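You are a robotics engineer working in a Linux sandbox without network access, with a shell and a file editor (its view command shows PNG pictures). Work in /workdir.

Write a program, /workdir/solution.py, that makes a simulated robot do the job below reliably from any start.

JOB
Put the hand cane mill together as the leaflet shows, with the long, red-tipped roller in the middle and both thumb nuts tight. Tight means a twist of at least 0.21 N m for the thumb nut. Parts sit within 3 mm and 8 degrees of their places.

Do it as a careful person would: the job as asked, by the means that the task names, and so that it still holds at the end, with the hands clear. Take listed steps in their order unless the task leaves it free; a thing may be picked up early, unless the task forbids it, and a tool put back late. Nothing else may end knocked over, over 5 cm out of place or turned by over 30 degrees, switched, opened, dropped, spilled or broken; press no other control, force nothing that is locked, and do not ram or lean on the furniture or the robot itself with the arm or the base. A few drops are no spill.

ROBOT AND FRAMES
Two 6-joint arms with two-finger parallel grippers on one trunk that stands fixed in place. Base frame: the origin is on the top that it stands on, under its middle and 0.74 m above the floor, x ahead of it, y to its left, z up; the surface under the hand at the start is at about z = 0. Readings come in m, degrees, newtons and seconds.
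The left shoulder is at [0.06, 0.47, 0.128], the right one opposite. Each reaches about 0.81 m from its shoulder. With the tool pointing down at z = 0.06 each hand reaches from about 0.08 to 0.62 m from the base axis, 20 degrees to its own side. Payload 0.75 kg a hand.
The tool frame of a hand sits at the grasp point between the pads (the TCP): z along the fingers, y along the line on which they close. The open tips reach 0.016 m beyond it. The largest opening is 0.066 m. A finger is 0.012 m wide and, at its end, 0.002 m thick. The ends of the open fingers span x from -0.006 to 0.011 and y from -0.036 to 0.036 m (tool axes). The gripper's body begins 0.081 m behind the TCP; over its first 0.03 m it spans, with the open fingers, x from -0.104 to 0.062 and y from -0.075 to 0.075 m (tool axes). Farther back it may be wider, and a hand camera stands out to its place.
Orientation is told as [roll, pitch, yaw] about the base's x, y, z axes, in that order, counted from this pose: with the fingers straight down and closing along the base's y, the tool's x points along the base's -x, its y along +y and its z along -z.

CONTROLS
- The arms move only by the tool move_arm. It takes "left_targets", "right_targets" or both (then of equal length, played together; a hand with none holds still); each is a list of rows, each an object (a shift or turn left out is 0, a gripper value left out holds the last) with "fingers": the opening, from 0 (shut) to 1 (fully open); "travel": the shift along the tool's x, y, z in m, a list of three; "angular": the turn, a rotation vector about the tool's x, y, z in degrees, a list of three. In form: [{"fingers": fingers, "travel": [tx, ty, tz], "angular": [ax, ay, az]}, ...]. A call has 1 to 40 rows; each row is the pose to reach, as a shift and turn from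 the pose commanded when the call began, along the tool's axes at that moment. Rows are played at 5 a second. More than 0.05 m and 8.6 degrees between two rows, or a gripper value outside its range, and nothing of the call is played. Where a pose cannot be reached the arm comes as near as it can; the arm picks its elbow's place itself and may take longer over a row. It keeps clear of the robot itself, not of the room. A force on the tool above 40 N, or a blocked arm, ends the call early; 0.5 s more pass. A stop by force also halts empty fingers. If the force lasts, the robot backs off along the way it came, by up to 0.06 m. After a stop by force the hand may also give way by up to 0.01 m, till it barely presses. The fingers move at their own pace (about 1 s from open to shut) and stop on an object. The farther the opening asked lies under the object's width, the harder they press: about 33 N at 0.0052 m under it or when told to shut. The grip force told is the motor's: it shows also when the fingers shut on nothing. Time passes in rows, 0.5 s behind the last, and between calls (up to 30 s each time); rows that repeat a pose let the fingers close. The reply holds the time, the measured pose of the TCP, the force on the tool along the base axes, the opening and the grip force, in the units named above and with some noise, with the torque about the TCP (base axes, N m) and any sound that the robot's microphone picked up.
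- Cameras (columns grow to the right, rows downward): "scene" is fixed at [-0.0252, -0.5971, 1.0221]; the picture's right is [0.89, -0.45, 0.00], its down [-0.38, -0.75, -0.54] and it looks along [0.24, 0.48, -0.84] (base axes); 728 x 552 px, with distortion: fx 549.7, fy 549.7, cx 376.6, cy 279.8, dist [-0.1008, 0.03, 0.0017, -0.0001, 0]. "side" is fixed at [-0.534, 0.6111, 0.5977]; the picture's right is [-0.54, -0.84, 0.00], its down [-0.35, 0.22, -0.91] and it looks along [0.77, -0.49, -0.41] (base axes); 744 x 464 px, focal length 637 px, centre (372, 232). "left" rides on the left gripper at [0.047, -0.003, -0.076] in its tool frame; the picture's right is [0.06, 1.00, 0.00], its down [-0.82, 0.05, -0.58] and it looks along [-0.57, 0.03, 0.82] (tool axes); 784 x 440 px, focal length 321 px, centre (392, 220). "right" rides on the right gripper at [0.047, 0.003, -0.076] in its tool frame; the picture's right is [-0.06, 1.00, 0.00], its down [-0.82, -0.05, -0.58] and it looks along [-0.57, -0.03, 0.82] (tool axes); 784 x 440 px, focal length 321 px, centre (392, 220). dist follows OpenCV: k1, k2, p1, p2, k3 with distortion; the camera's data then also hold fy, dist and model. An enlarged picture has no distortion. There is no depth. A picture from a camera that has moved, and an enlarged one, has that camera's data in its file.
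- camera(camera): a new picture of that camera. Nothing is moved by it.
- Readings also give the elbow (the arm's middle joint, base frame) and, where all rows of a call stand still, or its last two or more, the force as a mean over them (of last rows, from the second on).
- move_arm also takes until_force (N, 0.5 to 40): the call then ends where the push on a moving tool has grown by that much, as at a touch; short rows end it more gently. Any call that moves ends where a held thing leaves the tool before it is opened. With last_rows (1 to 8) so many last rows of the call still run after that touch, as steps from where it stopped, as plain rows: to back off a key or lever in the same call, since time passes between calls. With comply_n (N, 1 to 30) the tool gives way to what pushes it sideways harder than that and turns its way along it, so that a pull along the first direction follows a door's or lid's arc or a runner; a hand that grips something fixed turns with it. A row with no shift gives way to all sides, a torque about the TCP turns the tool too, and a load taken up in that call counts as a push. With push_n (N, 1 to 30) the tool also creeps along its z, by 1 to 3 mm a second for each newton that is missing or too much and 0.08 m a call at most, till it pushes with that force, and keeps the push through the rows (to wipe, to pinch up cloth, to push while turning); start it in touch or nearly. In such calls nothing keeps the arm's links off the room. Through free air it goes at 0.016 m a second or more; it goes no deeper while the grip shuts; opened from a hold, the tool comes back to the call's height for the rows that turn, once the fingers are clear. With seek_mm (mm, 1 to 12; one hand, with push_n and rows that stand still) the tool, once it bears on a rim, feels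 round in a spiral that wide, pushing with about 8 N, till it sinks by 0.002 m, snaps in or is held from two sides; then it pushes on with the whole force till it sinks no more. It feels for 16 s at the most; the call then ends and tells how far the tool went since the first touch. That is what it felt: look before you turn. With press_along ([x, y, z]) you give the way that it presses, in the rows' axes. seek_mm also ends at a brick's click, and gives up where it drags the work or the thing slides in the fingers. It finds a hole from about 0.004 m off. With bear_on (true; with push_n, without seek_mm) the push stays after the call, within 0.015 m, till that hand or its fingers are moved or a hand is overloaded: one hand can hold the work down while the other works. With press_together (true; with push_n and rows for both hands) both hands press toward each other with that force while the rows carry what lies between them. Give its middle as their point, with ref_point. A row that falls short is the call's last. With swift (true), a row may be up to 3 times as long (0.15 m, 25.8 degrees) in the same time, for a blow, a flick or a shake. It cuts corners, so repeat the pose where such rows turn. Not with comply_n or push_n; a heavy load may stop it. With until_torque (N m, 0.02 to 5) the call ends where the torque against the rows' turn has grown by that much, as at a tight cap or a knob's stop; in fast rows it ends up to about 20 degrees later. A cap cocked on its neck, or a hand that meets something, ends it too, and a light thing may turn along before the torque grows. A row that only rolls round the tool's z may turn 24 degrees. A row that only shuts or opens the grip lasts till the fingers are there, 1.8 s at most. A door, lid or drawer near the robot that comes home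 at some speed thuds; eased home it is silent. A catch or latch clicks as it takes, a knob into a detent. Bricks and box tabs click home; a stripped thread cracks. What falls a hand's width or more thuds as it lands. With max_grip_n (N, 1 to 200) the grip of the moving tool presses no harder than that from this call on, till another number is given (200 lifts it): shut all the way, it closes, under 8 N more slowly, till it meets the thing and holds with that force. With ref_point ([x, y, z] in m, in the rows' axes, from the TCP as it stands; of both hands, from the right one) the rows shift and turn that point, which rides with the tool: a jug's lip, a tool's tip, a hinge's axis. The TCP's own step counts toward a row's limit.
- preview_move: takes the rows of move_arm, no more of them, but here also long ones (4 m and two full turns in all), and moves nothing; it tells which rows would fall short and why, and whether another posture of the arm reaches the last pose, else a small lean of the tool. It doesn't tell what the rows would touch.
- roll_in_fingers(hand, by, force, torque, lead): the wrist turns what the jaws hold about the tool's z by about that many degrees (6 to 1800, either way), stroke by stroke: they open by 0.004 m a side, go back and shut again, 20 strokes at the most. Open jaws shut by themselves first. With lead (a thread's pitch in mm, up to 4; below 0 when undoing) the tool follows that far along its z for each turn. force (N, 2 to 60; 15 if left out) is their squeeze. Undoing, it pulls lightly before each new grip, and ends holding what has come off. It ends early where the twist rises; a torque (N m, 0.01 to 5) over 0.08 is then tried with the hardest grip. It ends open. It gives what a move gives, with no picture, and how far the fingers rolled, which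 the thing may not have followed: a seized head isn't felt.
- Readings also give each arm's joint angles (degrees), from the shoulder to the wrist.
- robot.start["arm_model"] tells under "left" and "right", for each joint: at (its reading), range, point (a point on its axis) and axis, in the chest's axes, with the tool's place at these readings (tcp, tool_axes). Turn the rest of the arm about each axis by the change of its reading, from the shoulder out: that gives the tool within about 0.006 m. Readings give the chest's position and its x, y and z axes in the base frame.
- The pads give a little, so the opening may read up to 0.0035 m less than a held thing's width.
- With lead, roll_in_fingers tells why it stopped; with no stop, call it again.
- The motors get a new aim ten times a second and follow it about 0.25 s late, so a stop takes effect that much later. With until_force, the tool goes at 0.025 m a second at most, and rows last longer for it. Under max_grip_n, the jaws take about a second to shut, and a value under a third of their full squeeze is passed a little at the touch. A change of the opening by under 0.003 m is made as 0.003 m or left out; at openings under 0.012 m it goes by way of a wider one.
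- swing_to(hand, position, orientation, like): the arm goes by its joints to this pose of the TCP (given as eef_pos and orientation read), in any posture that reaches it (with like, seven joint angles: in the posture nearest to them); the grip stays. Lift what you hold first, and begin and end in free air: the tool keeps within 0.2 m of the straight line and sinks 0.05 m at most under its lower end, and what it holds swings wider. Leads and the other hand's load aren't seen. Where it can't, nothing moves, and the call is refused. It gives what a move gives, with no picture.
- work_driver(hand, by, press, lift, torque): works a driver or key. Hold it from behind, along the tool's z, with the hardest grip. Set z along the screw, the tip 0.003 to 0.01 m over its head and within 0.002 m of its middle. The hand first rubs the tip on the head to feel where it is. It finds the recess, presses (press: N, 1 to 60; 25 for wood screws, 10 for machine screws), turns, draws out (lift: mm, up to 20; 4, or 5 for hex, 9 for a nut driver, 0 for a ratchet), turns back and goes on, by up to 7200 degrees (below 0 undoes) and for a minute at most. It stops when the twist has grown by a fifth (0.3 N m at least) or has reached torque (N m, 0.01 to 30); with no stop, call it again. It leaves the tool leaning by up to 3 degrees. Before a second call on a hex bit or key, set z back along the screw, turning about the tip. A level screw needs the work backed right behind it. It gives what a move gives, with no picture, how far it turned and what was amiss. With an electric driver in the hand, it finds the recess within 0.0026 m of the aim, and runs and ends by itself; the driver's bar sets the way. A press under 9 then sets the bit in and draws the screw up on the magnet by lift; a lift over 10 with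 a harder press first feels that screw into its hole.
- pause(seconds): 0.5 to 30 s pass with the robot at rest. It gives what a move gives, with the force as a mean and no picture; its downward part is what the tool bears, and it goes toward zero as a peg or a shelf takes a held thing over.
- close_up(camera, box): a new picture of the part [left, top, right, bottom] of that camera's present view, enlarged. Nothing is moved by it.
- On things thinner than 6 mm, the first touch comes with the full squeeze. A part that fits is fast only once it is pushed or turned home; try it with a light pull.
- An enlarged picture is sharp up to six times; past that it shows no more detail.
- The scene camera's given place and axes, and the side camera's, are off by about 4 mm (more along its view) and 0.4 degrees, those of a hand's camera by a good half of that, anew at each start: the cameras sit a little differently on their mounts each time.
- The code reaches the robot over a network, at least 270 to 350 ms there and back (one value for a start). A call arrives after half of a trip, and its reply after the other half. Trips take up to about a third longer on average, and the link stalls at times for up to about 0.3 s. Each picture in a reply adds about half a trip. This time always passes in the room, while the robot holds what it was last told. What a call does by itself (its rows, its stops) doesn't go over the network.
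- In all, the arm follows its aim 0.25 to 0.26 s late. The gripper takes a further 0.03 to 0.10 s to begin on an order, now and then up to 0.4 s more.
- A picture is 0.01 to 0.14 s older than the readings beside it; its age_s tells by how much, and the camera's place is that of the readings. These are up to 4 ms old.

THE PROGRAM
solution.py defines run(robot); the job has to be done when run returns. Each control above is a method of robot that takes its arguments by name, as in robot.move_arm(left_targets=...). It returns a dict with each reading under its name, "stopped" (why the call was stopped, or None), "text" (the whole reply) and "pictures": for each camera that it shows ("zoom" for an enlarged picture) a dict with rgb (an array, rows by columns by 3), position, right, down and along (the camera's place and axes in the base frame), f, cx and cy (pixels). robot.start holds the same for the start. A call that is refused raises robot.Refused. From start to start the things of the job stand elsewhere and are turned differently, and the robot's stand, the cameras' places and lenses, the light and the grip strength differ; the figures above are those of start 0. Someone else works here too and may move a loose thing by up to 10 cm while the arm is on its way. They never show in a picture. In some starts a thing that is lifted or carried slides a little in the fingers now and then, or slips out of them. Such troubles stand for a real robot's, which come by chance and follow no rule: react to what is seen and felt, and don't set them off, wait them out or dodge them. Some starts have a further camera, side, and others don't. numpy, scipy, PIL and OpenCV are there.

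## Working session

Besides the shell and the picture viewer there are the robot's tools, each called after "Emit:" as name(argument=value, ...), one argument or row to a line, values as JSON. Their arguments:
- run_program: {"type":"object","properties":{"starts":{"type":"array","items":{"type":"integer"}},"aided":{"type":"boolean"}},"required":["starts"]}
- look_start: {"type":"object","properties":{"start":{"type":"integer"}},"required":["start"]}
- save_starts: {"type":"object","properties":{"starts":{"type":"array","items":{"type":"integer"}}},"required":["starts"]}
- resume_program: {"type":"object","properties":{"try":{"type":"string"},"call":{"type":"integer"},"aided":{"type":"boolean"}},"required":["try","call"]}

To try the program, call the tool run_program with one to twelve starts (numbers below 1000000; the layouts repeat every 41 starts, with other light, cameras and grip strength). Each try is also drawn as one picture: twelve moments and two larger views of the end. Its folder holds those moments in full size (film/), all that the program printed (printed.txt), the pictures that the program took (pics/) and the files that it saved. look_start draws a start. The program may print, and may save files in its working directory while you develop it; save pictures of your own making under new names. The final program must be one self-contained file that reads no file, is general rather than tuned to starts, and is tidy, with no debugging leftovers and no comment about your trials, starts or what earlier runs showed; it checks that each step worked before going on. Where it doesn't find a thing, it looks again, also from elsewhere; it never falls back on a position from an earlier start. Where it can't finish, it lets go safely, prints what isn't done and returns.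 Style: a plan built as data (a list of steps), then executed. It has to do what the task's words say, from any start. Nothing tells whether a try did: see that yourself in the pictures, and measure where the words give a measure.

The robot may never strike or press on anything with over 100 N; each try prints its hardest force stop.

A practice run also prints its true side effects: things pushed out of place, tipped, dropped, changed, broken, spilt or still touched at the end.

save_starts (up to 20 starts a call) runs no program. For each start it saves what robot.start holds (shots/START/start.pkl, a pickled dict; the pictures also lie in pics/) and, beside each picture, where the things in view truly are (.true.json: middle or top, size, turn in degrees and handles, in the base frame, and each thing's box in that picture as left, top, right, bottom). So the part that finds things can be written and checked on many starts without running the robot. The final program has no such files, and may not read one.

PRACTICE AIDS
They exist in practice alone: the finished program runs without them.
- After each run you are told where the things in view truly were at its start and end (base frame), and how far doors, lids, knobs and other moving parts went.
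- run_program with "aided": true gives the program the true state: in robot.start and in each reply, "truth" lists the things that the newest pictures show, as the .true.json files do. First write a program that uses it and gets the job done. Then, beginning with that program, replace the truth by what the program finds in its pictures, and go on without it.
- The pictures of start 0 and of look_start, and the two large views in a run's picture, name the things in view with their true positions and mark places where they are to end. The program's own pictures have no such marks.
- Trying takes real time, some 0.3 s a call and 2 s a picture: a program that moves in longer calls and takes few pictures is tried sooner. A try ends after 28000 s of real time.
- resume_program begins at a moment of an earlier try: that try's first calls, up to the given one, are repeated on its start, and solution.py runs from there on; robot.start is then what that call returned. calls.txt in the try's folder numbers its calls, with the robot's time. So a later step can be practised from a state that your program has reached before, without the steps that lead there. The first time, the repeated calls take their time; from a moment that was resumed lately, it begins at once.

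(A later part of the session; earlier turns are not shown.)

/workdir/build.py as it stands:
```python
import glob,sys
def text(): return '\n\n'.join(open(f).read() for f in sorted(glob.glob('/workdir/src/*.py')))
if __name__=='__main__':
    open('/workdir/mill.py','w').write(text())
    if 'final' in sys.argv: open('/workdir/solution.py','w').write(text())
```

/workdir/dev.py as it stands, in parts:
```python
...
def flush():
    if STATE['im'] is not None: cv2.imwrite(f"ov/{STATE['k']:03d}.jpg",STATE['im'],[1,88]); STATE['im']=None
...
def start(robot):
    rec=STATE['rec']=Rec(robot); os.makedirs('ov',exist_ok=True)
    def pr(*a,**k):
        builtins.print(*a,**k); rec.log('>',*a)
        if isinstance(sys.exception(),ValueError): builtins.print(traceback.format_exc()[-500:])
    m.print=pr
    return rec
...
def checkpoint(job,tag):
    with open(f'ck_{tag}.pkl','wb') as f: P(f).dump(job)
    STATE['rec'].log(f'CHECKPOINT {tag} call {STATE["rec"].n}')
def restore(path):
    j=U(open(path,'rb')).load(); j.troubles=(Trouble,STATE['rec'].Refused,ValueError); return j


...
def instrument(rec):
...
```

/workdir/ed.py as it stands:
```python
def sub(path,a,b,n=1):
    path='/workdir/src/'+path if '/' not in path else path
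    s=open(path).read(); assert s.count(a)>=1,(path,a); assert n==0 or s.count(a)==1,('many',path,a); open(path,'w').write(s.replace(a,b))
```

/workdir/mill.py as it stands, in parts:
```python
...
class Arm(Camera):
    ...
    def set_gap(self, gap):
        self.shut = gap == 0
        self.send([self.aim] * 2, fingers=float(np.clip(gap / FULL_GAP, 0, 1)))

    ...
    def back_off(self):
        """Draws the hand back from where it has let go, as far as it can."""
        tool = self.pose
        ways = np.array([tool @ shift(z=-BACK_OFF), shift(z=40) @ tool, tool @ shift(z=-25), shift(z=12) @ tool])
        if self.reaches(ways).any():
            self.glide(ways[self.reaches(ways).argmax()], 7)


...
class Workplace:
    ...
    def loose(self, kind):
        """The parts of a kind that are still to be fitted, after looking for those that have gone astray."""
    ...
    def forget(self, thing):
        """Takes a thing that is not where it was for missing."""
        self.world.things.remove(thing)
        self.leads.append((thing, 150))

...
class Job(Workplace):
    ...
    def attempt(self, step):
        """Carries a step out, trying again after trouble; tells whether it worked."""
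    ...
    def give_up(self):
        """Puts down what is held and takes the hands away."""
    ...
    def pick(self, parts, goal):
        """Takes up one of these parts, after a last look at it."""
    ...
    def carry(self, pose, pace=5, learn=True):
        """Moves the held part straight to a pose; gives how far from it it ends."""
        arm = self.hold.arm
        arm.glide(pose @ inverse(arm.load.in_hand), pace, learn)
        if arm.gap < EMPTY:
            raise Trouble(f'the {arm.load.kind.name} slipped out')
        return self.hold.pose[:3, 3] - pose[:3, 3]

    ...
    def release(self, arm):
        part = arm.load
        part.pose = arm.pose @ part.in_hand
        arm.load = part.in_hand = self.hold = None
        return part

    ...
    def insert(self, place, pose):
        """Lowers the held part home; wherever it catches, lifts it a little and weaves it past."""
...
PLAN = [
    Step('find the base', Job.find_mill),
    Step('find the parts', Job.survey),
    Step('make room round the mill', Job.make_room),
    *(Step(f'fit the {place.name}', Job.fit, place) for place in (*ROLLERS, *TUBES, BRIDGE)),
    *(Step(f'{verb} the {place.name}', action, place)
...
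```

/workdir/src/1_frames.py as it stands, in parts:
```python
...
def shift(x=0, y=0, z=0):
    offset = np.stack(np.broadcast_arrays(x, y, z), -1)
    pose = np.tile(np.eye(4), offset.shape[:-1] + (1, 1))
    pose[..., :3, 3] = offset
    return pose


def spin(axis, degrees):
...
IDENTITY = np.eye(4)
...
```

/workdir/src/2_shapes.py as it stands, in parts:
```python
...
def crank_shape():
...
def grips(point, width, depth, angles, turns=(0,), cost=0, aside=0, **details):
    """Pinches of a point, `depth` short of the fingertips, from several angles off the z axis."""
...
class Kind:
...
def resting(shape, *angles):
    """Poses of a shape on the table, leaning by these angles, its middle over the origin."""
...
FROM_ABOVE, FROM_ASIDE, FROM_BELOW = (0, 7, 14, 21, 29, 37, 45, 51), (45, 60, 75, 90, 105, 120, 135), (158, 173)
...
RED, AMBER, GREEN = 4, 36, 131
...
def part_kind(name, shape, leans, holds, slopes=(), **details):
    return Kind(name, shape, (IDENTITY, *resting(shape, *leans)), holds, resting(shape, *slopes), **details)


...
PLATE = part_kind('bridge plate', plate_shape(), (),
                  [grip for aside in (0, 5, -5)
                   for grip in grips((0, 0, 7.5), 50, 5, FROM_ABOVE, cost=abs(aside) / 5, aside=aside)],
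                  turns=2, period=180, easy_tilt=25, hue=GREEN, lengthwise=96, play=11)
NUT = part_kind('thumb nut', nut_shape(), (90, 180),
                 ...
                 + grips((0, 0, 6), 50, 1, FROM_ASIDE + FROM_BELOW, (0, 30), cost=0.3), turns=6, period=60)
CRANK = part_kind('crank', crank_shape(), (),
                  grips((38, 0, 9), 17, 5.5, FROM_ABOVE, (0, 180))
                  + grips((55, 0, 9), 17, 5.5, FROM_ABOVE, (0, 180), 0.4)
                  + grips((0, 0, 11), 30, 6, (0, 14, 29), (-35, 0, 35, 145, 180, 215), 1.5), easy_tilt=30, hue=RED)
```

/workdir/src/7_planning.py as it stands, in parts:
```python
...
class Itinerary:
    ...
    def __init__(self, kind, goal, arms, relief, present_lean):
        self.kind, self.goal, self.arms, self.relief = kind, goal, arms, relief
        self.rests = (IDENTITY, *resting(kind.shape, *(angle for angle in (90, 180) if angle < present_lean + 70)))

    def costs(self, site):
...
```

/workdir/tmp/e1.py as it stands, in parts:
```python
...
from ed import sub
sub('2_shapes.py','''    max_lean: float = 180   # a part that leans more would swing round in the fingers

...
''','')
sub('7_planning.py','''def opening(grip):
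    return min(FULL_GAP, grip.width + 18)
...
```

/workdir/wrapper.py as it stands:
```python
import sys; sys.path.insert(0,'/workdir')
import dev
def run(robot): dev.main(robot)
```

```bash
cd /workdir; cat > tmp/e3.py <<'E'
import sys; sys.path.insert(0,'/workdir')
from ed import sub
f='2_shapes.py'
sub(f,'''CRANK = part_kind('crank', crank_shape(), (),
                  grips((38, 0, 9), 17, 5.5, FROM_ABOVE, (0, 180))
                  + grips((55, 0, 9), 17, 5.5, FROM_ABOVE, (0, 180), 0.4)
                  + grips((0, 0, 11), 30, 6, (0, 14, 29), (-35, 0, 35, 145, 180, 215), 1.5), easy_tilt=30, hue=RED)''',
'''CRANK = Kind('crank', crank_shape(), (IDENTITY, *shift(z=15) @ spin(Y, 1.2) @ spin(X, (90, -90)) @ shift(z=-9)),
             grips((38, 0, 9), 17, 5.5, FROM_ABOVE, (0, 180)) + grips((55, 0, 9), 17, 5.5, FROM_ABOVE, (0, 180), 0.4)
             + grips((0, 0, 11), 30, 6, (0, 14, 29), (-35, 0, 35, 145, 180, 215), 1.5)
             + grips((105, 0, 40), 23, 6, (49,), (90, 270), 3), easy_tilt=30, hue=RED)''')
sub(f,'''cost=abs(aside) / 5, aside=aside)],
''','''cost=abs(aside) / 5, aside=aside)], (5, 11),
''')
sub('7_planning.py','''        self.rests = (IDENTITY, *resting(kind.shape, *(angle for angle in (90, 180) if angle < present_lean + 70)))
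''','''        leans = [angle for angle in (90, 180) if angle < present_lean + 70 and kind not in (PLATE, CRANK)]
        self.rests = (IDENTITY, *resting(kind.shape, *leans))
''')
E
python3 tmp/e3.py; python3 build.py; cat src/1_frames.py | sed -n 20,96p; grep CHECKPOINT runs/055_start74/log.txt | tail -3;  grep CHECKPOINT runs/055_start77/log.txt | tail -3
cat > solution.py <<'E'
import sys; sys.path.insert(0,'/workdir')
import dev
from dev import *
def run(robot):
    rec=dev.start(robot); dev.instrument(rec)
    job=dev.restore('/workdir/runs/055_start74/ck_18.pkl')
    job.pick(job.loose(CRANK),None)
    arm=job.hold.arm
    pose=job.hold.pose
    job.carry(shift(z=60)@pose)
    job.carry(shift(z=50)@pose@spin(X,32))
    job.carry(shift(z=40)@pose@spin(X,62))
    part=job.release(arm); arm.set_gap(60); arm.back_off(); job.forget(part)
    dev.checkpoint(job,'side')
    for step in PLAN[19:]:
        if not job.attempt(step): print('NOT DONE'); job.give_up(); break
    dev.flush()
E
```

```text
from scipy.linalg import block_diag
from scipy.spatial import ConvexHull
from scipy.spatial.transform import Rotation

X, Y, Z = 0, 1, 2
RANDOM = np.random.default_rng(0)


class Trouble(Exception):
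    """Something went otherwise than planned; the step may be tried again."""


# ---------------------------------------------------------------- poses

def shift(x=0, y=0, z=0):
    offset = np.stack(np.broadcast_arrays(x, y, z), -1)
    pose = np.tile(np.eye(4), offset.shape[:-1] + (1, 1))
    pose[..., :3, 3] = offset
    return pose


def spin(axis, degrees):
    angle = np.radians(degrees)
    pose = np.tile(np.eye(4), np.shape(angle) + (1, 1))
    i, j = (axis + 1) % 3, (axis + 2) % 3
    pose[..., i, i] = pose[..., j, j] = np.cos(angle)
    pose[..., j, i], pose[..., i, j] = np.sin(angle), -np.sin(angle)
    return pose


inverse = np.linalg.inv
IDENTITY = np.eye(4)
DOWNWARD = spin(Y, 180)


def apply(pose, points):
    return np.asarray(points) @ np.swapaxes(pose[..., :3, :3], -1, -2) + pose[..., None, :3, 3]


def nudge(pose, twist):
    moved = pose.copy()
    moved[:3, :3] = cv2.Rodrigues(np.asarray(twist[3:], float))[0] @ pose[:3, :3]
    moved[:3, 3] += twist[:3]
    return moved


def twist_from(start, end):
    turn = Rotation.from_matrix(end[:3, :3] @ start[:3, :3].T)
    return np.r_[end[:3, 3] - start[:3, 3], turn.as_rotvec()]


def spread(mm, degrees):
    """Standard deviations of a twist."""
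    return np.r_[np.broadcast_to(mm, 3), np.radians(np.broadcast_to(degrees, 3))]


def lean(pose, axis=Z):
    """Angle between an axis of the pose and the vertical."""
    return np.degrees(np.arccos(np.clip(pose[..., Z, axis], -1, 1)))


def heading(pose):
    return math.degrees(math.atan2(pose[Y, X], pose[X, X]))


def distance(a, b):
    return np.linalg.norm(np.subtract(a, b), axis=-1)


def nearest(poses, pose):
    """The one of these poses that is turned most like a given one."""
    return poses[(poses[:, :3, :3] * pose[:3, :3]).sum((1, 2)).argmax()]


def alike(a, b, mm, degrees):
    twist = twist_from(a, b)
    return np.linalg.norm(twist[:3]) < mm and np.degrees(np.linalg.norm(twist[3:])) < degrees
   CHECKPOINT 18 call 737
   CHECKPOINT 19 call 771
   CHECKPOINT 20 call 773
   CHECKPOINT 18 call 876
   CHECKPOINT 19 call 904
   CHECKPOINT 20 call 906
```

Emit:
resume_program(
  try="055_start74",
  call=737,
)

```text
start 74: the program ran to its end; ended at 2298 s after 90 calls; force stops 0; side effects: none; picture: runs/056_start74/film.png
truly, at the start (base frame, m): bronze bush middle [0.105, -0.013, 0.009], turned -141.0 degrees; short roller middle [0.503, 0.281, 0.064], turned 107.0 degrees; gear middle [0.094, -0.213, 0.011], turned 150.0 degrees; bronze bush middle [0.478, 0.44, 0.009], turned -155.0 degrees; long roller middle [0.419, 0.139, 0.075], turned -140.0 degrees; gear middle [0.236, -0.431, 0.011], turned 168.0 degrees; bronze bush middle [0.537, 0.469, 0.009], turned 80.0 degrees; short roller middle [0.175, 0.333, 0.064], turned 175.0 degrees; gear middle [0.074, -0.334, 0.011], turned -7.0 degrees; spacer tube middle [0.369, 0.248, 0.062], turned -90.0 degrees; spacer tube middle [0.369, 0.198, 0.062], turned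 -90.0 degrees; bridge plate middle [0.371, -0.098, 0.006], turned -115.0 degrees; crank middle [0.438, -0.315, 0.037], turned -179.0 degrees; thumb nut middle [0.109, -0.117, 0.009], turned 37.0 degrees; thumb nut middle [0.268, -0.339, 0.009], turned 81.0 degrees; draining block middle [0.37, 0.338, 0.02], turned -90.0 degrees
truly, at the end (base frame, m): short roller middle [0.25, 0.049, 0.084], turned 47.0 degrees; gear middle [0.25, 0.05, 0.138], turned 47.0 degrees; bronze bush middle [0.25, 0.05, 0.118], turned 157.0 degrees; long roller middle [0.25, 0.0, 0.095], turned 150.0 degrees; gear middle [0.25, 0.0, 0.138], turned 149.0 degrees; bronze bush middle [0.25, 0.0, 0.118], turned 10.0 degrees; short roller middle [0.25, -0.05, 0.084], turned 135.0 degrees; gear middle [0.25, -0.049, 0.138], turned -105.0 degrees; spacer tube middle [0.25, -0.105, 0.07], turned -82.0 degrees; spacer tube middle [0.25, 0.105, 0.07], turned -129.0 degrees; bridge plate middle [0.25, 0.001, 0.115], turned -90.0 degrees; crank middle [0.25, -0.053, 0.184], turned -90.0 degrees; thumb nut middle [0.25, -0.105, 0.13], turned -110.0 degrees; thumb nut middle [0.25, 0.105, 0.13], turned 100.0 degrees; draining block middle [0.369, 0.338, 0.02], turned -91.0 degrees
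```

```bash
cd /workdir; grep -E '^   (CHOOSE|>|CANDS|ADD|FORGET|LOAD|SEATED|CARRY|crank)' runs/056_start74/log.txt | cut -c1-170 | head -70
```

```text
   CHOOSE crank [ 488. -312.    0.] 0/-179 right angle 0 w 17 tilt 0
   crank: sup 0.75 sur 0.8 len 661 d [-0.01  0.11 -0.09  0.11  0.02 -0.05]
   crank: sup 0.75 sur 0.4 len 655 d [ 0.07 -0.24 -0.74  0.48 -0.01 -0.06]
   LOAD True [-0.35  0.09 -0.31  0.05  0.72  0.06] gap 17.2
   crank: sup 0.81 sur 0.4 len 571 d [ 0.07 -0.23 -0.76  0.31  0.13  0.07]
   LOAD True [-0.87  0.14 -0.99  0.21  1.02  0.04] gap 17.2
   CARRY [ 488.5 -311.3   90.7] miss [ 0.3  0.1 -1.1]
   CARRY [ 488.5 -311.3   80.7] miss [0.5 1.4 1.9]
   CARRY [ 488.5 -311.3   70.7] miss [0.4 1.2 2. ]
   FORGET crank [ 489. -310.   73.]
   CANDS ccr90(475,-298)=0.61 ccr90(460,-351)=0.36 ccr90(478,-307)=0.33 ccr90(475,-287)=0.29 ccr90(453,-293)=0.26 ccr0(472,-329)=0.25 ccr90(508,-301)=0.21 ccr0(454,-323)=
   ADD crank [ 475. -298.   14.] 90/165
   CHOOSE crank [ 515. -347.   15.] 90/165 right angle 49 w 23 tilt 41
   crank: sup 0.56 sur 0.8 len 1081 d [ 0.5   0.03 -0.09  0.14 -0.07  0.15]
   crank: sup 0.59 sur 0.8 len 1341 d [-0.02 -0.12  0.24  1.6  -0.86 -0.09]
   LOAD True [-0.2   3.75  0.16 -1.8  -0.14  0.52] gap 21.6
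   crank: sup 0.64 sur 0.1 len 1342 d [ 0.04 -0.02 -0.09  0.11 -0.13 -0.08]
   LOAD True [-0.34  3.97  0.31 -1.92 -0.23  0.64] gap 21.6
   crank: sup 0.52 sur 0.1 len 1429 d [-0.11 -0.19  0.21 -0.04 -0.01  0.05]
   crank: sup 0.53 sur 1.7 len 1400 d [-0.11 -0.27 -0.69  4.92 -0.24 -0.11]
   crank: sup 0.51 sur 1.9 len 1377 d [ 0.13 -0.23  3.04 -4.66  0.2   0.09]
   crank: sup 0.52 sur 2.9 len 1382 d [-0.21  1.53 -6.77  4.92 -0.31 -0.13]
   crank: sup 0.37 sur 3.1 len 1126 d [ 0.92 -1.86  3.75  6.95 -1.82 -0.49]
   crank: sup 0.34 sur 1.1 len 1179 d [ 0.24 -0.12 -0.4   1.73 -1.19 -0.25]
   crank: sup 0.53 sur 4.0 len 1406 d [ -0.26   3.64 -10.99   2.45  -0.1   -0.02]
   LOAD True [-0.19  4.19  0.45 -1.88 -0.18  0.66] gap 21.6
   CARRY [ 480. -510.   12.] miss [-1.4  0.1 -0.5]
   CARRY [ 480. -510.    4.] miss [ 0.4 -0.2  0.8]
   CARRY [ 480. -510.   -2.] miss [-0.1 -0.7  2.9]
   crank: sup 0.67 sur 1.4 len 1056 d [-0.78  0.55 -0.14 -0.05  1.02 -0.19]
   CHOOSE crank [ 480. -510.    0.] 0/151 right angle 0 w 17 tilt 0
   crank: sup 0.73 sur 0.9 len 665 d [-0.07  0.11 -0.13  0.12 -0.1   0.12]
   crank: sup 0.76 sur 0.5 len 658 d [-0.21 -0.46 -0.82  0.65 -0.14  0.35]
   LOAD True [ 0.22  0.04 -2.43  0.07  0.49  0.24] gap 17.2
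   crank: sup 0.82 sur 0.3 len 590 d [ 0.05 -0.23 -0.79  0.26 -0.01  0.  ]
   LOAD True [-0.35  0.13 -3.11  0.08  0.75  0.24] gap 17.2
   crank: sup 0.72 sur 0.5 len 664 d [ 0.2   0.28  0.56 -0.57  0.32  0.2 ]
   crank: sup 0.70 sur 2.7 len 615 d [-0.72 -1.13 -5.37  4.75 -0.32 -0.6 ]
   crank: sup 0.70 sur 2.2 len 615 d [-0.72 -1.27 -5.04  2.29 -0.19 -0.52]
   crank: sup 0.68 sur 2.4 len 621 d [-0.48 -0.15 -3.76  5.67  0.18 -0.87]
   crank: sup 0.65 sur 4.9 len 610 d [-0.32 -1.76 -0.56 14.4  -0.16 -1.36]
   crank: sup 0.72 sur 2.2 len 662 d [-0.06 -1.71 -4.01  4.38  0.05 -0.  ]
   crank: sup 0.70 sur 1.9 len 619 d [-0.59 -1.8  -1.09  4.74 -0.28 -0.59]
   LOAD True [ 0.04  0.18 -2.39  0.42  0.15  0.22] gap 17.2
   CARRY [249.    1.7 174.1] miss [ 0.  -0.7 -2.4]
   CARRY [248.9   2.  174.8] miss [-0.  -0.2 -0.1]
   CARRY [249.    2.  163.6] miss [-0.1 -0.2 -1.1]
   CARRY [248.9   2.3 151.5] miss [ 0.1 -0.9 -1.6]
   crank: sup 0.68 sur 0.2 len 591 d [-0.05  0.01  0.02 -0.17 -0.13 -0.12]
   crank: sup 0.66 sur 2.6 len 566 d [-0.86 -2.31 -5.04  3.71  0.02 -0.88]
   crank: sup 0.68 sur 2.5 len 552 d [-1.   -1.61 -5.56  2.87 -0.39 -0.52]
   crank: sup 0.65 sur 3.5 len 569 d [-0.84 -4.17 -2.4   8.57 -0.23 -1.06]
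   crank: sup 0.66 sur 2.2 len 571 d [-0.61 -1.19 -0.02  6.17 -0.06 -0.94]
   crank: sup 0.63 sur 5.1 len 548 d [-0.55 -3.25  0.77 14.75 -0.45 -1.46]
   crank: sup 0.69 sur 2.2 len 558 d [-0.87 -2.17 -1.62  5.31 -0.5  -0.6 ]
   LOAD True [ 0.02  0.15 -2.28  0.24 -0.01  0.2 ] gap 17.2
   crank: sup 0.59 sur 3.1 len 666 d [-0.57  0.18 -3.74  0.61 -1.31 -0.04]
   crank: sup 0.54 sur 1.8 len 545 d [-0.7   0.41  0.25  0.07 -1.63 -1.43]
   SEATED [0.3 0.6 0.1] 2/-90
```

View /workdir/runs/056_start74/film.png

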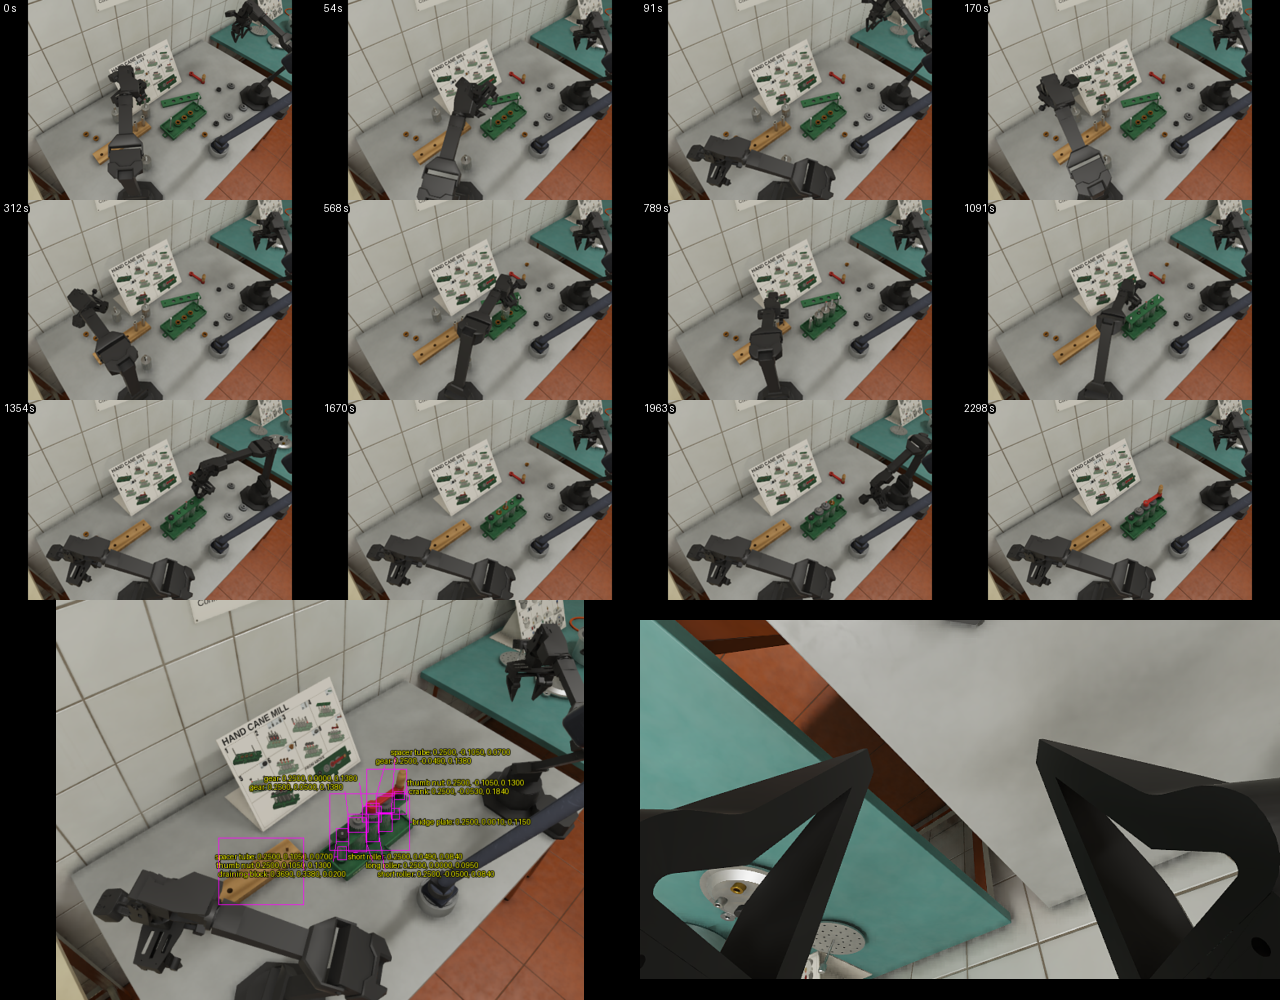

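```bash
cd /workdir; cp wrapper.py solution.py; cp -r src src_bak_057; du -sh runs; df -h /workdir | tail -1
```

```text
12G	runs
/dev/vda        252G   14G   68G  17% /
```

Emit:
run_program(
  starts=[82,83,84,85,86,87,88,89,90,91],
)

```text
start 82: the program ran to its end; ended at 3003 s after 1101 calls; force stops 0; side effects: cm gear2 is still touched; picture: runs/057_start82/film.png
truly, at the start (base frame, m): bronze bush middle [0.373, 0.018, 0.009], turned 149.0 degrees; short roller middle [0.332, 0.163, 0.064], turned 153.0 degrees; gear middle [0.127, -0.335, 0.011], turned -112.0 degrees; bronze bush middle [0.534, 0.148, 0.009], turned -43.0 degrees; long roller middle [0.217, 0.014, 0.075], turned 69.0 degrees; gear middle [0.533, -0.42, 0.011], turned -72.0 degrees; bronze bush middle [0.148, 0.285, 0.009], turned -95.0 degrees; short roller middle [0.313, 0.47, 0.064], turned 42.0 degrees; gear middle [0.128, -0.056, 0.011], turned -36.0 degrees; spacer tube middle [0.425, 0.175, 0.062], turned -90.0 degrees; spacer tube middle [0.425, 0.125, 0.062], turned -90.0 degrees; bridge plate middle [0.444, -0.167, 0.006], turned 91.0 degrees; crank middle [0.321, -0.42, 0.037], turned -91.0 degrees; thumb nut middle [0.122, -0.195, 0.009], turned 17.0 degrees; thumb nut middle [0.215, -0.457, 0.009], turned 165.0 degrees; draining block middle [0.425, 0.265, 0.02], turned -90.0 degrees
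truly, at the end (base frame, m): bronze bush middle [0.3, -0.099, 0.118], turned 126.0 degrees; short roller middle [0.3, -0.099, 0.084], turned 31.0 degrees; gear middle [0.3, -0.001, 0.138], turned 45.0 degrees; bronze bush middle [0.3, -0.001, 0.118], turned -44.0 degrees; long roller middle [0.3, -0.05, 0.095], turned 60.0 degrees; gear middle [0.3, -0.05, 0.138], turned 1.0 degrees; bronze bush middle [0.3, -0.05, 0.118], turned 104.0 degrees; short roller middle [0.3, -0.001, 0.084], turned -15.0 degrees; gear middle [0.301, -0.102, 0.162], turned -60.0 degrees; spacer tube middle [0.3, -0.155, 0.07], turned 128.0 degrees; spacer tube middle [0.301, 0.055, 0.07], turned -126.0 degrees; bridge plate middle [0.3, -0.05, 0.115], turned 90.0 degrees; crank middle [0.321, -0.42, 0.037], turned -91.0 degrees; thumb nut middle [0.3, 0.055, 0.13], turned -76.0 degrees; thumb nut middle [0.3, -0.155, 0.13], turned -151.0 degrees; leaflet middle [0.632, -0.11, 0.133], turned -84.0 degrees
Trying to fit the left thumb nut: the thumb nut is not where it was
Trying to fit the right gear: the gear will not go home
Trying to fit the right gear: right arm cannot move that way
Trying to fit the right gear: the gear will not go home
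Trying to fit the right gear: right arm cannot move that way
Trying to fit the right gear: the gear will not go home
OVERTIME
1101 calls cpu 212 MB 344

start 83: the program ran to its end; ended at 2398 s after 872 calls; force stops 0; side effects: none; picture: runs/057_start83/film.png
truly, at the start (base frame, m): bronze bush middle [0.18, 0.163, 0.009], turned 107.0 degrees; short roller middle [0.537, 0.328, 0.024], turned -96.0 degrees; gear middle [0.43, -0.239, 0.011], turned 128.0 degrees; bronze bush middle [0.302, 0.335, 0.009], turned 151.0 degrees; long roller middle [0.217, 0.093, 0.075], turned -71.0 degrees; gear middle [0.096, -0.22, 0.011], turned -125.0 degrees; bronze bush middle [0.169, 0.006, 0.009], turned -147.0 degrees; short roller middle [0.558, 0.375, 0.064], turned 158.0 degrees; gear middle [0.348, -0.359, 0.011], turned -169.0 degrees; spacer tube middle [0.407, 0.188, 0.062], turned -92.0 degrees; spacer tube middle [0.405, 0.138, 0.062], turned -92.0 degrees; bridge plate middle [0.399, -0.041, 0.006], turned -89.0 degrees; crank middle [0.479, -0.386, 0.037], turned 172.0 degrees; thumb nut middle [0.347, -0.24, 0.009], turned 79.0 degrees; thumb nut middle [0.226, -0.261, 0.009], turned 158.0 degrees; draining block middle [0.411, 0.278, 0.02], turned -92.0 degrees
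truly, at the end (base frame, m): bronze bush middle [0.3, -0.1, 0.118], turned -74.0 degrees; short roller middle [0.3, -0.099, 0.084], turned 60.0 degrees; gear middle [0.3, -0.05, 0.138], turned -152.0 degrees; bronze bush middle [0.3, -0.001, 0.118], turned 112.0 degrees; long roller middle [0.3, -0.05, 0.095], turned -30.0 degrees; gear middle [0.3, -0.099, 0.138], turned 179.0 degrees; bronze bush middle [0.3, -0.05, 0.118], turned 109.0 degrees; short roller middle [0.3, -0.001, 0.084], turned 106.0 degrees; gear middle [0.3, 0.0, 0.138], turned 166.0 degrees; spacer tube middle [0.3, 0.054, 0.07], turned -115.0 degrees; spacer tube middle [0.3, -0.156, 0.07], turned -176.0 degrees; bridge plate middle [0.3, -0.051, 0.115], turned -90.0 degrees; crank middle [0.3, -0.103, 0.183], turned -90.0 degrees; thumb nut middle [0.3, -0.155, 0.13], turned -4.0 degrees; thumb nut middle [0.3, 0.055, 0.13], turned 23.0 degrees; draining block middle [0.41, 0.277, 0.02], turned -93.0 degrees
Trying to fit the left gear: missed the gear
DONE
872 calls cpu 183 MB 338

start 84: the program ran to its end; ended at 2040 s after 756 calls; force stops 0; side effects: none; picture: runs/057_start84/film.png
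truly, at the start (base frame, m): bronze bush middle [0.415, 0.315, 0.009], turned 77.0 degrees; short roller middle [0.561, 0.412, 0.064], turned -6.0 degrees; gear middle [0.227, -0.045, 0.011], turned 73.0 degrees; bronze bush middle [0.283, 0.347, 0.009], turned -38.0 degrees; long roller middle [0.257, 0.477, 0.024], turned -67.0 degrees; gear middle [0.331, -0.084, 0.011], turned 78.0 degrees; bronze bush middle [0.205, 0.496, 0.012], turned -131.0 degrees; short roller middle [0.282, 0.582, 0.064], turned -14.0 degrees; gear middle [0.481, 0.017, 0.011], turned -116.0 degrees; spacer tube middle [0.406, 0.432, 0.062], turned -85.0 degrees; spacer tube middle [0.411, 0.382, 0.062], turned -85.0 degrees; bridge plate middle [0.143, 0.193, 0.006], turned -86.0 degrees; crank middle [0.469, -0.199, 0.037], turned 112.0 degrees; thumb nut middle [0.192, 0.029, 0.009], turned -5.0 degrees; thumb nut middle [0.041, -0.25, 0.009], turned -81.0 degrees; draining block middle [0.399, 0.522, 0.02], turned -85.0 degrees
truly, at the end (base frame, m): bronze bush middle [0.3, 0.15, 0.118], turned 49.0 degrees; short roller middle [0.301, 0.199, 0.084], turned -60.0 degrees; gear middle [0.3, 0.15, 0.138], turned 149.0 degrees; bronze bush middle [0.301, 0.199, 0.118], turned -45.0 degrees; long roller middle [0.3, 0.15, 0.095], turned 29.0 degrees; gear middle [0.302, 0.198, 0.138], turned 120.0 degrees; bronze bush middle [0.3, 0.1, 0.118], turned -126.0 degrees; short roller middle [0.3, 0.101, 0.084], turned -105.0 degrees; gear middle [0.3, 0.1, 0.138], turned -165.0 degrees; spacer tube middle [0.301, 0.045, 0.07], turned -143.0 degrees; spacer tube middle [0.3, 0.255, 0.07], turned -113.0 degrees; bridge plate middle [0.301, 0.149, 0.115], turned -90.0 degrees; crank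 middle [0.3, 0.096, 0.183], turned -91.0 degrees; thumb nut middle [0.3, 0.255, 0.13], turned 66.0 degrees; thumb nut middle [0.3, 0.045, 0.13], turned 169.0 degrees; draining block middle [0.399, 0.521, 0.02], turned -85.0 degrees
DONE
756 calls cpu 165 MB 331

start 85: the program ran to its end; ended at 2050 s after 763 calls; force stops 0; side effects: none; picture: runs/057_start85/film.png
truly, at the start (base frame, m): bronze bush middle [0.337, 0.299, 0.009], turned -28.0 degrees; short roller middle [0.51, 0.262, 0.064], turned -41.0 degrees; gear middle [0.114, -0.116, 0.011], turned -138.0 degrees; bronze bush middle [0.1, -0.031, 0.009], turned 95.0 degrees; long roller middle [0.29, 0.158, 0.075], turned 177.0 degrees; gear middle [0.382, -0.231, 0.011], turned -100.0 degrees; bronze bush middle [0.191, 0.099, 0.009], turned 44.0 degrees; short roller middle [0.277, 0.445, 0.064], turned 122.0 degrees; gear middle [0.187, -0.405, 0.011], turned -5.0 degrees; spacer tube middle [0.425, 0.175, 0.062], turned -90.0 degrees; spacer tube middle [0.425, 0.125, 0.062], turned -90.0 degrees; bridge plate middle [0.434, -0.048, 0.006], turned -79.0 degrees; crank middle [0.194, -0.053, 0.037], turned 77.0 degrees; thumb nut middle [0.197, -0.198, 0.009], turned -109.0 degrees; thumb nut middle [0.46, -0.384, 0.009], turned -144.0 degrees; draining block middle [0.425, 0.265, 0.02], turned -90.0 degrees
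truly, at the end (base frame, m): bronze bush middle [0.3, 0.0, 0.118], turned -57.0 degrees; short roller middle [0.3, -0.099, 0.084], turned -121.0 degrees; gear middle [0.3, 0.0, 0.138], turned 122.0 degrees; bronze bush middle [0.3, -0.099, 0.118], turned 77.0 degrees; long roller middle [0.3, -0.05, 0.095], turned 151.0 degrees; gear middle [0.3, -0.05, 0.138], turned -29.0 degrees; bronze bush middle [0.3, -0.05, 0.118], turned -8.0 degrees; short roller middle [0.3, 0.0, 0.084], turned 62.0 degrees; gear middle [0.3, -0.099, 0.138], turned -61.0 degrees; spacer tube middle [0.3, -0.155, 0.07], turned -160.0 degrees; spacer tube middle [0.3, 0.055, 0.07], turned -113.0 degrees; bridge plate middle [0.301, -0.049, 0.115], turned -90.0 degrees; crank middle [0.301, -0.103, 0.183], turned -89.0 degrees; thumb nut middle [0.3, -0.155, 0.13], turned -174.0 degrees; thumb nut middle [0.3, 0.055, 0.13], turned -153.0 degrees
DONE
763 calls cpu 171 MB 340

start 86: the program ran to its end; ended at 2372 s after 847 calls; force stops 0; side effects: none; picture: runs/057_start86/film.png
truly, at the start (base frame, m): bronze bush middle [0.226, 0.059, 0.009], turned -90.0 degrees; short roller middle [0.592, 0.135, 0.064], turned 140.0 degrees; gear middle [0.337, -0.575, 0.011], turned 94.0 degrees; bronze bush middle [0.431, 0.397, 0.009], turned -32.0 degrees; long roller middle [0.312, 0.094, 0.075], turned 65.0 degrees; gear middle [0.239, -0.363, 0.011], turned -106.0 degrees; bronze bush middle [0.36, 0.345, 0.009], turned -115.0 degrees; short roller middle [0.535, 0.308, 0.064], turned 126.0 degrees; gear middle [0.481, -0.493, 0.011], turned 63.0 degrees; spacer tube middle [0.415, 0.046, 0.062], turned -86.0 degrees; spacer tube middle [0.418, -0.004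, 0.062], turned -86.0 degrees; bridge plate middle [0.44, -0.185, 0.006], turned -101.0 degrees; crank middle [0.36, -0.44, 0.037], turned -54.0 degrees; thumb nut middle [0.034, -0.293, 0.009], turned -57.0 degrees; thumb nut middle [0.268, -0.525, 0.009], turned 113.0 degrees; draining block middle [0.409, 0.136, 0.02], turned -86.0 degrees
truly, at the end (base frame, m): short roller middle [0.3, -0.199, 0.084], turned 45.0 degrees; gear middle [0.3, -0.1, 0.138], turned -179.0 degrees; long roller middle [0.301, -0.149, 0.095], turned 29.0 degrees; gear middle [0.301, -0.149, 0.138], turned -89.0 degrees; bronze bush middle [0.3, -0.199, 0.118], turned 153.0 degrees; short roller middle [0.3, -0.1, 0.084], turned 61.0 degrees; gear middle [0.301, -0.199, 0.138], turned 105.0 degrees; spacer tube middle [0.3, -0.255, 0.07], turned -112.0 degrees; spacer tube middle [0.3, -0.045, 0.07], turned -53.0 degrees; bridge plate middle [0.301, -0.15, 0.115], turned -90.0 degrees; crank middle [0.3, -0.201, 0.184], turned -91.0 degrees; thumb nut middle [0.3, -0.255, 0.13], turned -114.0 degrees; thumb nut middle [0.3, -0.045, 0.13], turned 161.0 degrees
Trying to fit the left gear: missed the gear
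DONE
847 calls cpu 161 MB 342

start 87: the program ran to its end; ended at 2388 s after 867 calls; force stops 0; side effects: none; picture: runs/057_start87/film.png
truly, at the start (base frame, m): bronze bush middle [0.3, 0.272, 0.009], turned 48.0 degrees; short roller middle [0.257, 0.37, 0.064], turned -166.0 degrees; gear middle [0.135, -0.149, 0.011], turned 68.0 degrees; bronze bush middle [0.232, 0.447, 0.009], turned 50.0 degrees; long roller middle [0.44, 0.144, 0.075], turned 63.0 degrees; gear middle [0.112, 0.037, 0.011], turned 61.0 degrees; bronze bush middle [0.18, 0.23, 0.009], turned 42.0 degrees; short roller middle [0.349, 0.392, 0.064], turned -142.0 degrees; gear middle [0.304, -0.381, 0.011], turned -99.0 degrees; spacer tube middle [0.455, 0.279, 0.062], turned -90.0 degrees; spacer tube middle [0.455, 0.229, 0.062], turned -90.0 degrees; bridge plate middle [0.4, -0.08, 0.006], turned 70.0 degrees; crank middle [0.267, -0.251, 0.037], turned 3.0 degrees; thumb nut middle [0.535, -0.177, 0.009], turned 122.0 degrees; thumb nut middle [0.047, -0.279, 0.009], turned 150.0 degrees; draining block middle [0.455, 0.369, 0.02], turned -90.0 degrees
truly, at the end (base frame, m): bronze bush middle [0.3, 0.099, 0.118], turned 24.0 degrees; short roller middle [0.3, 0.099, 0.084], turned 165.0 degrees; gear middle [0.3, 0.099, 0.138], turned 165.0 degrees; bronze bush middle [0.3, 0.0, 0.118], turned 161.0 degrees; long roller middle [0.3, 0.05, 0.095], turned 31.0 degrees; gear middle [0.3, 0.0, 0.138], turned 152.0 degrees; bronze bush middle [0.301, 0.05, 0.118], turned 85.0 degrees; short roller middle [0.3, 0.001, 0.084], turned 152.0 degrees; gear middle [0.301, 0.05, 0.138], turned 31.0 degrees; spacer tube middle [0.3, 0.154, 0.07],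 turned -126.0 degrees; spacer tube middle [0.3, -0.055, 0.07], turned 83.0 degrees; bridge plate middle [0.301, 0.05, 0.115], turned 90.0 degrees; crank middle [0.301, -0.003, 0.183], turned -89.0 degrees; thumb nut middle [0.3, 0.155, 0.13], turned -65.0 degrees; thumb nut middle [0.3, -0.055, 0.13], turned 71.0 degrees; draining block middle [0.456, 0.368, 0.02], turned -90.0 degrees
DONE
867 calls cpu 183 MB 342

start 88: the program ran to its end; ended at 2279 s after 822 calls; force stops 0; side effects: none; picture: runs/057_start88/film.png
truly, at the start (base frame, m): bronze bush middle [0.142, 0.012, 0.009], turned -48.0 degrees; short roller middle [0.547, 0.357, 0.024], turned -89.0 degrees; gear middle [0.28, -0.326, 0.011], turned 21.0 degrees; bronze bush middle [0.192, 0.446, 0.009], turned -66.0 degrees; long roller middle [0.293, 0.175, 0.024], turned 97.0 degrees; gear middle [0.176, -0.273, 0.011], turned -17.0 degrees; bronze bush middle [0.508, 0.279, 0.009], turned -50.0 degrees; short roller middle [0.577, 0.402, 0.064], turned -125.0 degrees; gear middle [0.349, -0.484, 0.011], turned 93.0 degrees; spacer tube middle [0.425, 0.225, 0.062], turned -90.0 degrees; spacer tube middle [0.425, 0.175, 0.062], turned -90.0 degrees; bridge plate middle [0.47, -0.045, 0.006], turned -99.0 degrees; crank middle [0.512, -0.317, 0.037], turned -156.0 degrees; thumb nut middle [0.203, 0.068, 0.009], turned 132.0 degrees; thumb nut middle [0.208, -0.36, 0.009], turned 68.0 degrees; draining block middle [0.425, 0.315, 0.02], turned -90.0 degrees
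truly, at the end (base frame, m): bronze bush middle [0.3, 0.05, 0.118], turned 49.0 degrees; short roller middle [0.3, -0.049, 0.084], turned 75.0 degrees; gear middle [0.3, 0.05, 0.138], turned 0.0 degrees; bronze bush middle [0.3, -0.049, 0.118], turned -5.0 degrees; long roller middle [0.3, 0.0, 0.095], turned 151.0 degrees; gear middle [0.3, -0.049, 0.138], turned -45.0 degrees; bronze bush middle [0.3, 0.0, 0.118], turned -75.0 degrees; short roller middle [0.3, 0.05, 0.084], turned 179.0 degrees; gear middle [0.3, 0.0, 0.138], turned 149.0 degrees; spacer tube middle [0.301, 0.105, 0.07], turned -124.0 degrees; spacer tube middle [0.299, -0.105, 0.07], turned 93.0 degrees; bridge plate middle [0.299, 0.0, 0.115], turned -90.0 degrees; crank middle [0.3, -0.053, 0.183], turned -90.0 degrees; thumb nut middle [0.3, 0.105, 0.13], turned -111.0 degrees; thumb nut middle [0.3, -0.105, 0.13], turned 20.0 degrees; draining block middle [0.425, 0.315, 0.02], turned -90.0 degrees
DONE
822 calls cpu 186 MB 346

start 89: the program ran to its end; ended at 2355 s after 852 calls; force stops 0; side effects: none; picture: runs/057_start89/film.png
truly, at the start (base frame, m): bronze bush middle [0.165, 0.291, 0.009], turned -110.0 degrees; short roller middle [0.304, 0.456, 0.064], turned -1.0 degrees; gear middle [0.195, -0.132, 0.011], turned 129.0 degrees; bronze bush middle [0.23, 0.232, 0.009], turned 91.0 degrees; long roller middle [0.286, 0.236, 0.024], turned -103.0 degrees; gear middle [0.156, -0.007, 0.011], turned -36.0 degrees; bronze bush middle [0.651, 0.418, 0.009], turned 164.0 degrees; short roller middle [0.238, 0.587, 0.064], turned 94.0 degrees; gear middle [0.107, -0.191, 0.011], turned 128.0 degrees; spacer tube middle [0.432, 0.289, 0.062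], turned -92.0 degrees; spacer tube middle [0.43, 0.239, 0.062], turned -92.0 degrees; bridge plate middle [0.48, 0.059, 0.006], turned -84.0 degrees; crank middle [0.475, -0.324, 0.037], turned 9.0 degrees; thumb nut middle [0.39, -0.124, 0.009], turned -36.0 degrees; thumb nut middle [0.458, -0.208, 0.009], turned 44.0 degrees; draining block middle [0.436, 0.379, 0.02], turned -92.0 degrees
truly, at the end (base frame, m): bronze bush middle [0.3, 0.05, 0.118], turned -95.0 degrees; short roller middle [0.3, 0.099, 0.084], turned -60.0 degrees; gear middle [0.3, 0.099, 0.138], turned -180.0 degrees; bronze bush middle [0.3, 0.099, 0.118], turned 173.0 degrees; long roller middle [0.3, 0.05, 0.095], turned -30.0 degrees; gear middle [0.3, 0.05, 0.138], turned 89.0 degrees; bronze bush middle [0.3, 0.0, 0.118], turned 71.0 degrees; short roller middle [0.3, 0.0, 0.084], turned -16.0 degrees; gear middle [0.3, 0.001, 0.138], turned 104.0 degrees; spacer tube middle [0.3, -0.055, 0.07], turned -140.0 degrees; spacer tube middle [0.3, 0.155, 0.07], turned -113.0 degrees; bridge plate middle [0.3, 0.049, 0.115], turned -90.0 degrees; crank middle [0.3, -0.003, 0.184], turned -90.0 degrees; thumb nut middle [0.3, -0.055, 0.13], turned 25.0 degrees; thumb nut middle [0.3, 0.155, 0.13], turned 112.0 degrees; draining block middle [0.436, 0.379, 0.02], turned -92.0 degrees
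Trying to fit the right bush: the bronze bush is not where it was
DONE
852 calls cpu 178 MB 351

start 90: the program ran to its end; ended at 2231 s after 815 calls; force stops 0; side effects: none; picture: runs/057_start90/film.png
truly, at the start (base frame, m): bronze bush middle [0.342, 0.1, 0.009], turned -173.0 degrees; short roller middle [0.339, 0.299, 0.064], turned 82.0 degrees; gear middle [0.127, -0.035, 0.011], turned -17.0 degrees; bronze bush middle [0.135, 0.044, 0.009], turned -73.0 degrees; long roller middle [0.222, 0.274, 0.075], turned -39.0 degrees; gear middle [0.303, -0.455, 0.011], turned 2.0 degrees; bronze bush middle [0.162, 0.199, 0.009], turned 135.0 degrees; short roller middle [0.33, 0.393, 0.064], turned -73.0 degrees; gear middle [0.281, -0.541, 0.011], turned -30.0 degrees; spacer tube middle [0.445, 0.201, 0.062], turned -89.0 degrees; spacer tube middle [0.446, 0.151, 0.062], turned -89.0 degrees; bridge plate middle [0.436, -0.118, 0.006], turned -100.0 degrees; crank middle [0.502, -0.348, 0.037], turned 143.0 degrees; thumb nut middle [0.133, -0.112, 0.009], turned 23.0 degrees; thumb nut middle [0.173, -0.31, 0.009], turned 171.0 degrees; draining block middle [0.443, 0.291, 0.02], turned -89.0 degrees
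truly, at the end (base frame, m): bronze bush middle [0.3, -0.1, 0.118], turned 106.0 degrees; short roller middle [0.3, 0.0, 0.084], turned 30.0 degrees; gear middle [0.3, -0.099, 0.138], turned -149.0 degrees; bronze bush middle [0.3, -0.051, 0.118], turned -169.0 degrees; long roller middle [0.3, -0.05, 0.095], turned -29.0 degrees; gear middle [0.3, -0.001, 0.138], turned 90.0 degrees; bronze bush middle [0.3, -0.001, 0.118], turned 142.0 degrees; short roller middle [0.3, -0.099, 0.084], turned -150.0 degrees; gear middle [0.3, -0.05, 0.138], turned 89.0 degrees; spacer tube middle [0.3, -0.155, 0.07], turned -155.0 degrees; spacer tube middle [0.3, 0.055, 0.07], turned -116.0 degrees; bridge plate middle [0.299, -0.051, 0.115], turned -90.0 degrees; crank middle [0.301, -0.104, 0.183], turned -89.0 degrees; thumb nut middle [0.3, -0.155, 0.13], turned -108.0 degrees; thumb nut middle [0.3, 0.055, 0.13], turned 118.0 degrees
Trying to fit the right thumb nut: the thumb nut is not where it was
DONE
815 calls cpu 163 MB 341

start 91: the program ran to its end; ended at 2474 s after 942 calls; force stops 0; side effects: none; picture: runs/057_start91/film.png
truly, at the start (base frame, m): bronze bush middle [0.061, 0.282, 0.009], turned -62.0 degrees; short roller middle [0.324, 0.57, 0.024], turned 78.0 degrees; gear middle [0.211, -0.051, 0.011], turned 165.0 degrees; bronze bush middle [0.244, 0.524, 0.009], turned 104.0 degrees; long roller middle [0.162, 0.156, 0.075], turned 22.0 degrees; gear middle [0.112, -0.268, 0.011], turned -61.0 degrees; bronze bush middle [0.228, 0.457, 0.009], turned -80.0 degrees; short roller middle [0.476, 0.759, 0.024], turned -13.0 degrees; gear middle [0.234, -0.273, 0.011], turned 94.0 degrees; spacer tube middle [0.416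, 0.417, 0.062], turned -102.0 degrees; spacer tube middle [0.405, 0.368, 0.062], turned -102.0 degrees; bridge plate middle [0.445, 0.182, 0.006], turned -96.0 degrees; crank middle [0.422, -0.172, 0.037], turned -54.0 degrees; thumb nut middle [0.421, -0.014, 0.009], turned 46.0 degrees; thumb nut middle [0.307, -0.105, 0.009], turned 127.0 degrees; draining block middle [0.435, 0.505, 0.02], turned -102.0 degrees
truly, at the end (base frame, m): bronze bush middle [0.3, 0.101, 0.118], turned -171.0 degrees; short roller middle [0.3, 0.199, 0.084], turned 44.0 degrees; gear middle [0.299, 0.151, 0.138], turned -89.0 degrees; long roller middle [0.3, 0.15, 0.095], turned 30.0 degrees; gear middle [0.3, 0.2, 0.138], turned -16.0 degrees; bronze bush middle [0.3, 0.2, 0.118], turned -134.0 degrees; short roller middle [0.3, 0.101, 0.084], turned -165.0 degrees; gear middle [0.3, 0.101, 0.138], turned 76.0 degrees; spacer tube middle [0.3, 0.045, 0.07], turned -172.0 degrees; spacer tube middle [0.3, 0.255, 0.07], turned -133.0 degrees; bridge plate middle [0.3, 0.151, 0.115], turned -90.0 degrees; crank middle [0.299, 0.097, 0.184], turned -90.0 degrees; thumb nut middle [0.3, 0.255, 0.13], turned -32.0 degrees; thumb nut middle [0.3, 0.045, 0.13], turned -18.0 degrees; draining block middle [0.435, 0.505, 0.02], turned -102.0 degrees
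Trying to fit the right bush: left arm stopped: stopped in row 6 (left hand): the held thing left the tool; the commanded pose is now the measured one
Trying to fit the left gear: right arm stopped: stopped in row 5 (right hand): the held thing left the tool; the commanded pose is now the measured one
Trying to fit the crank: the crank will not go home
DONE
942 calls cpu 194 MB 347
```

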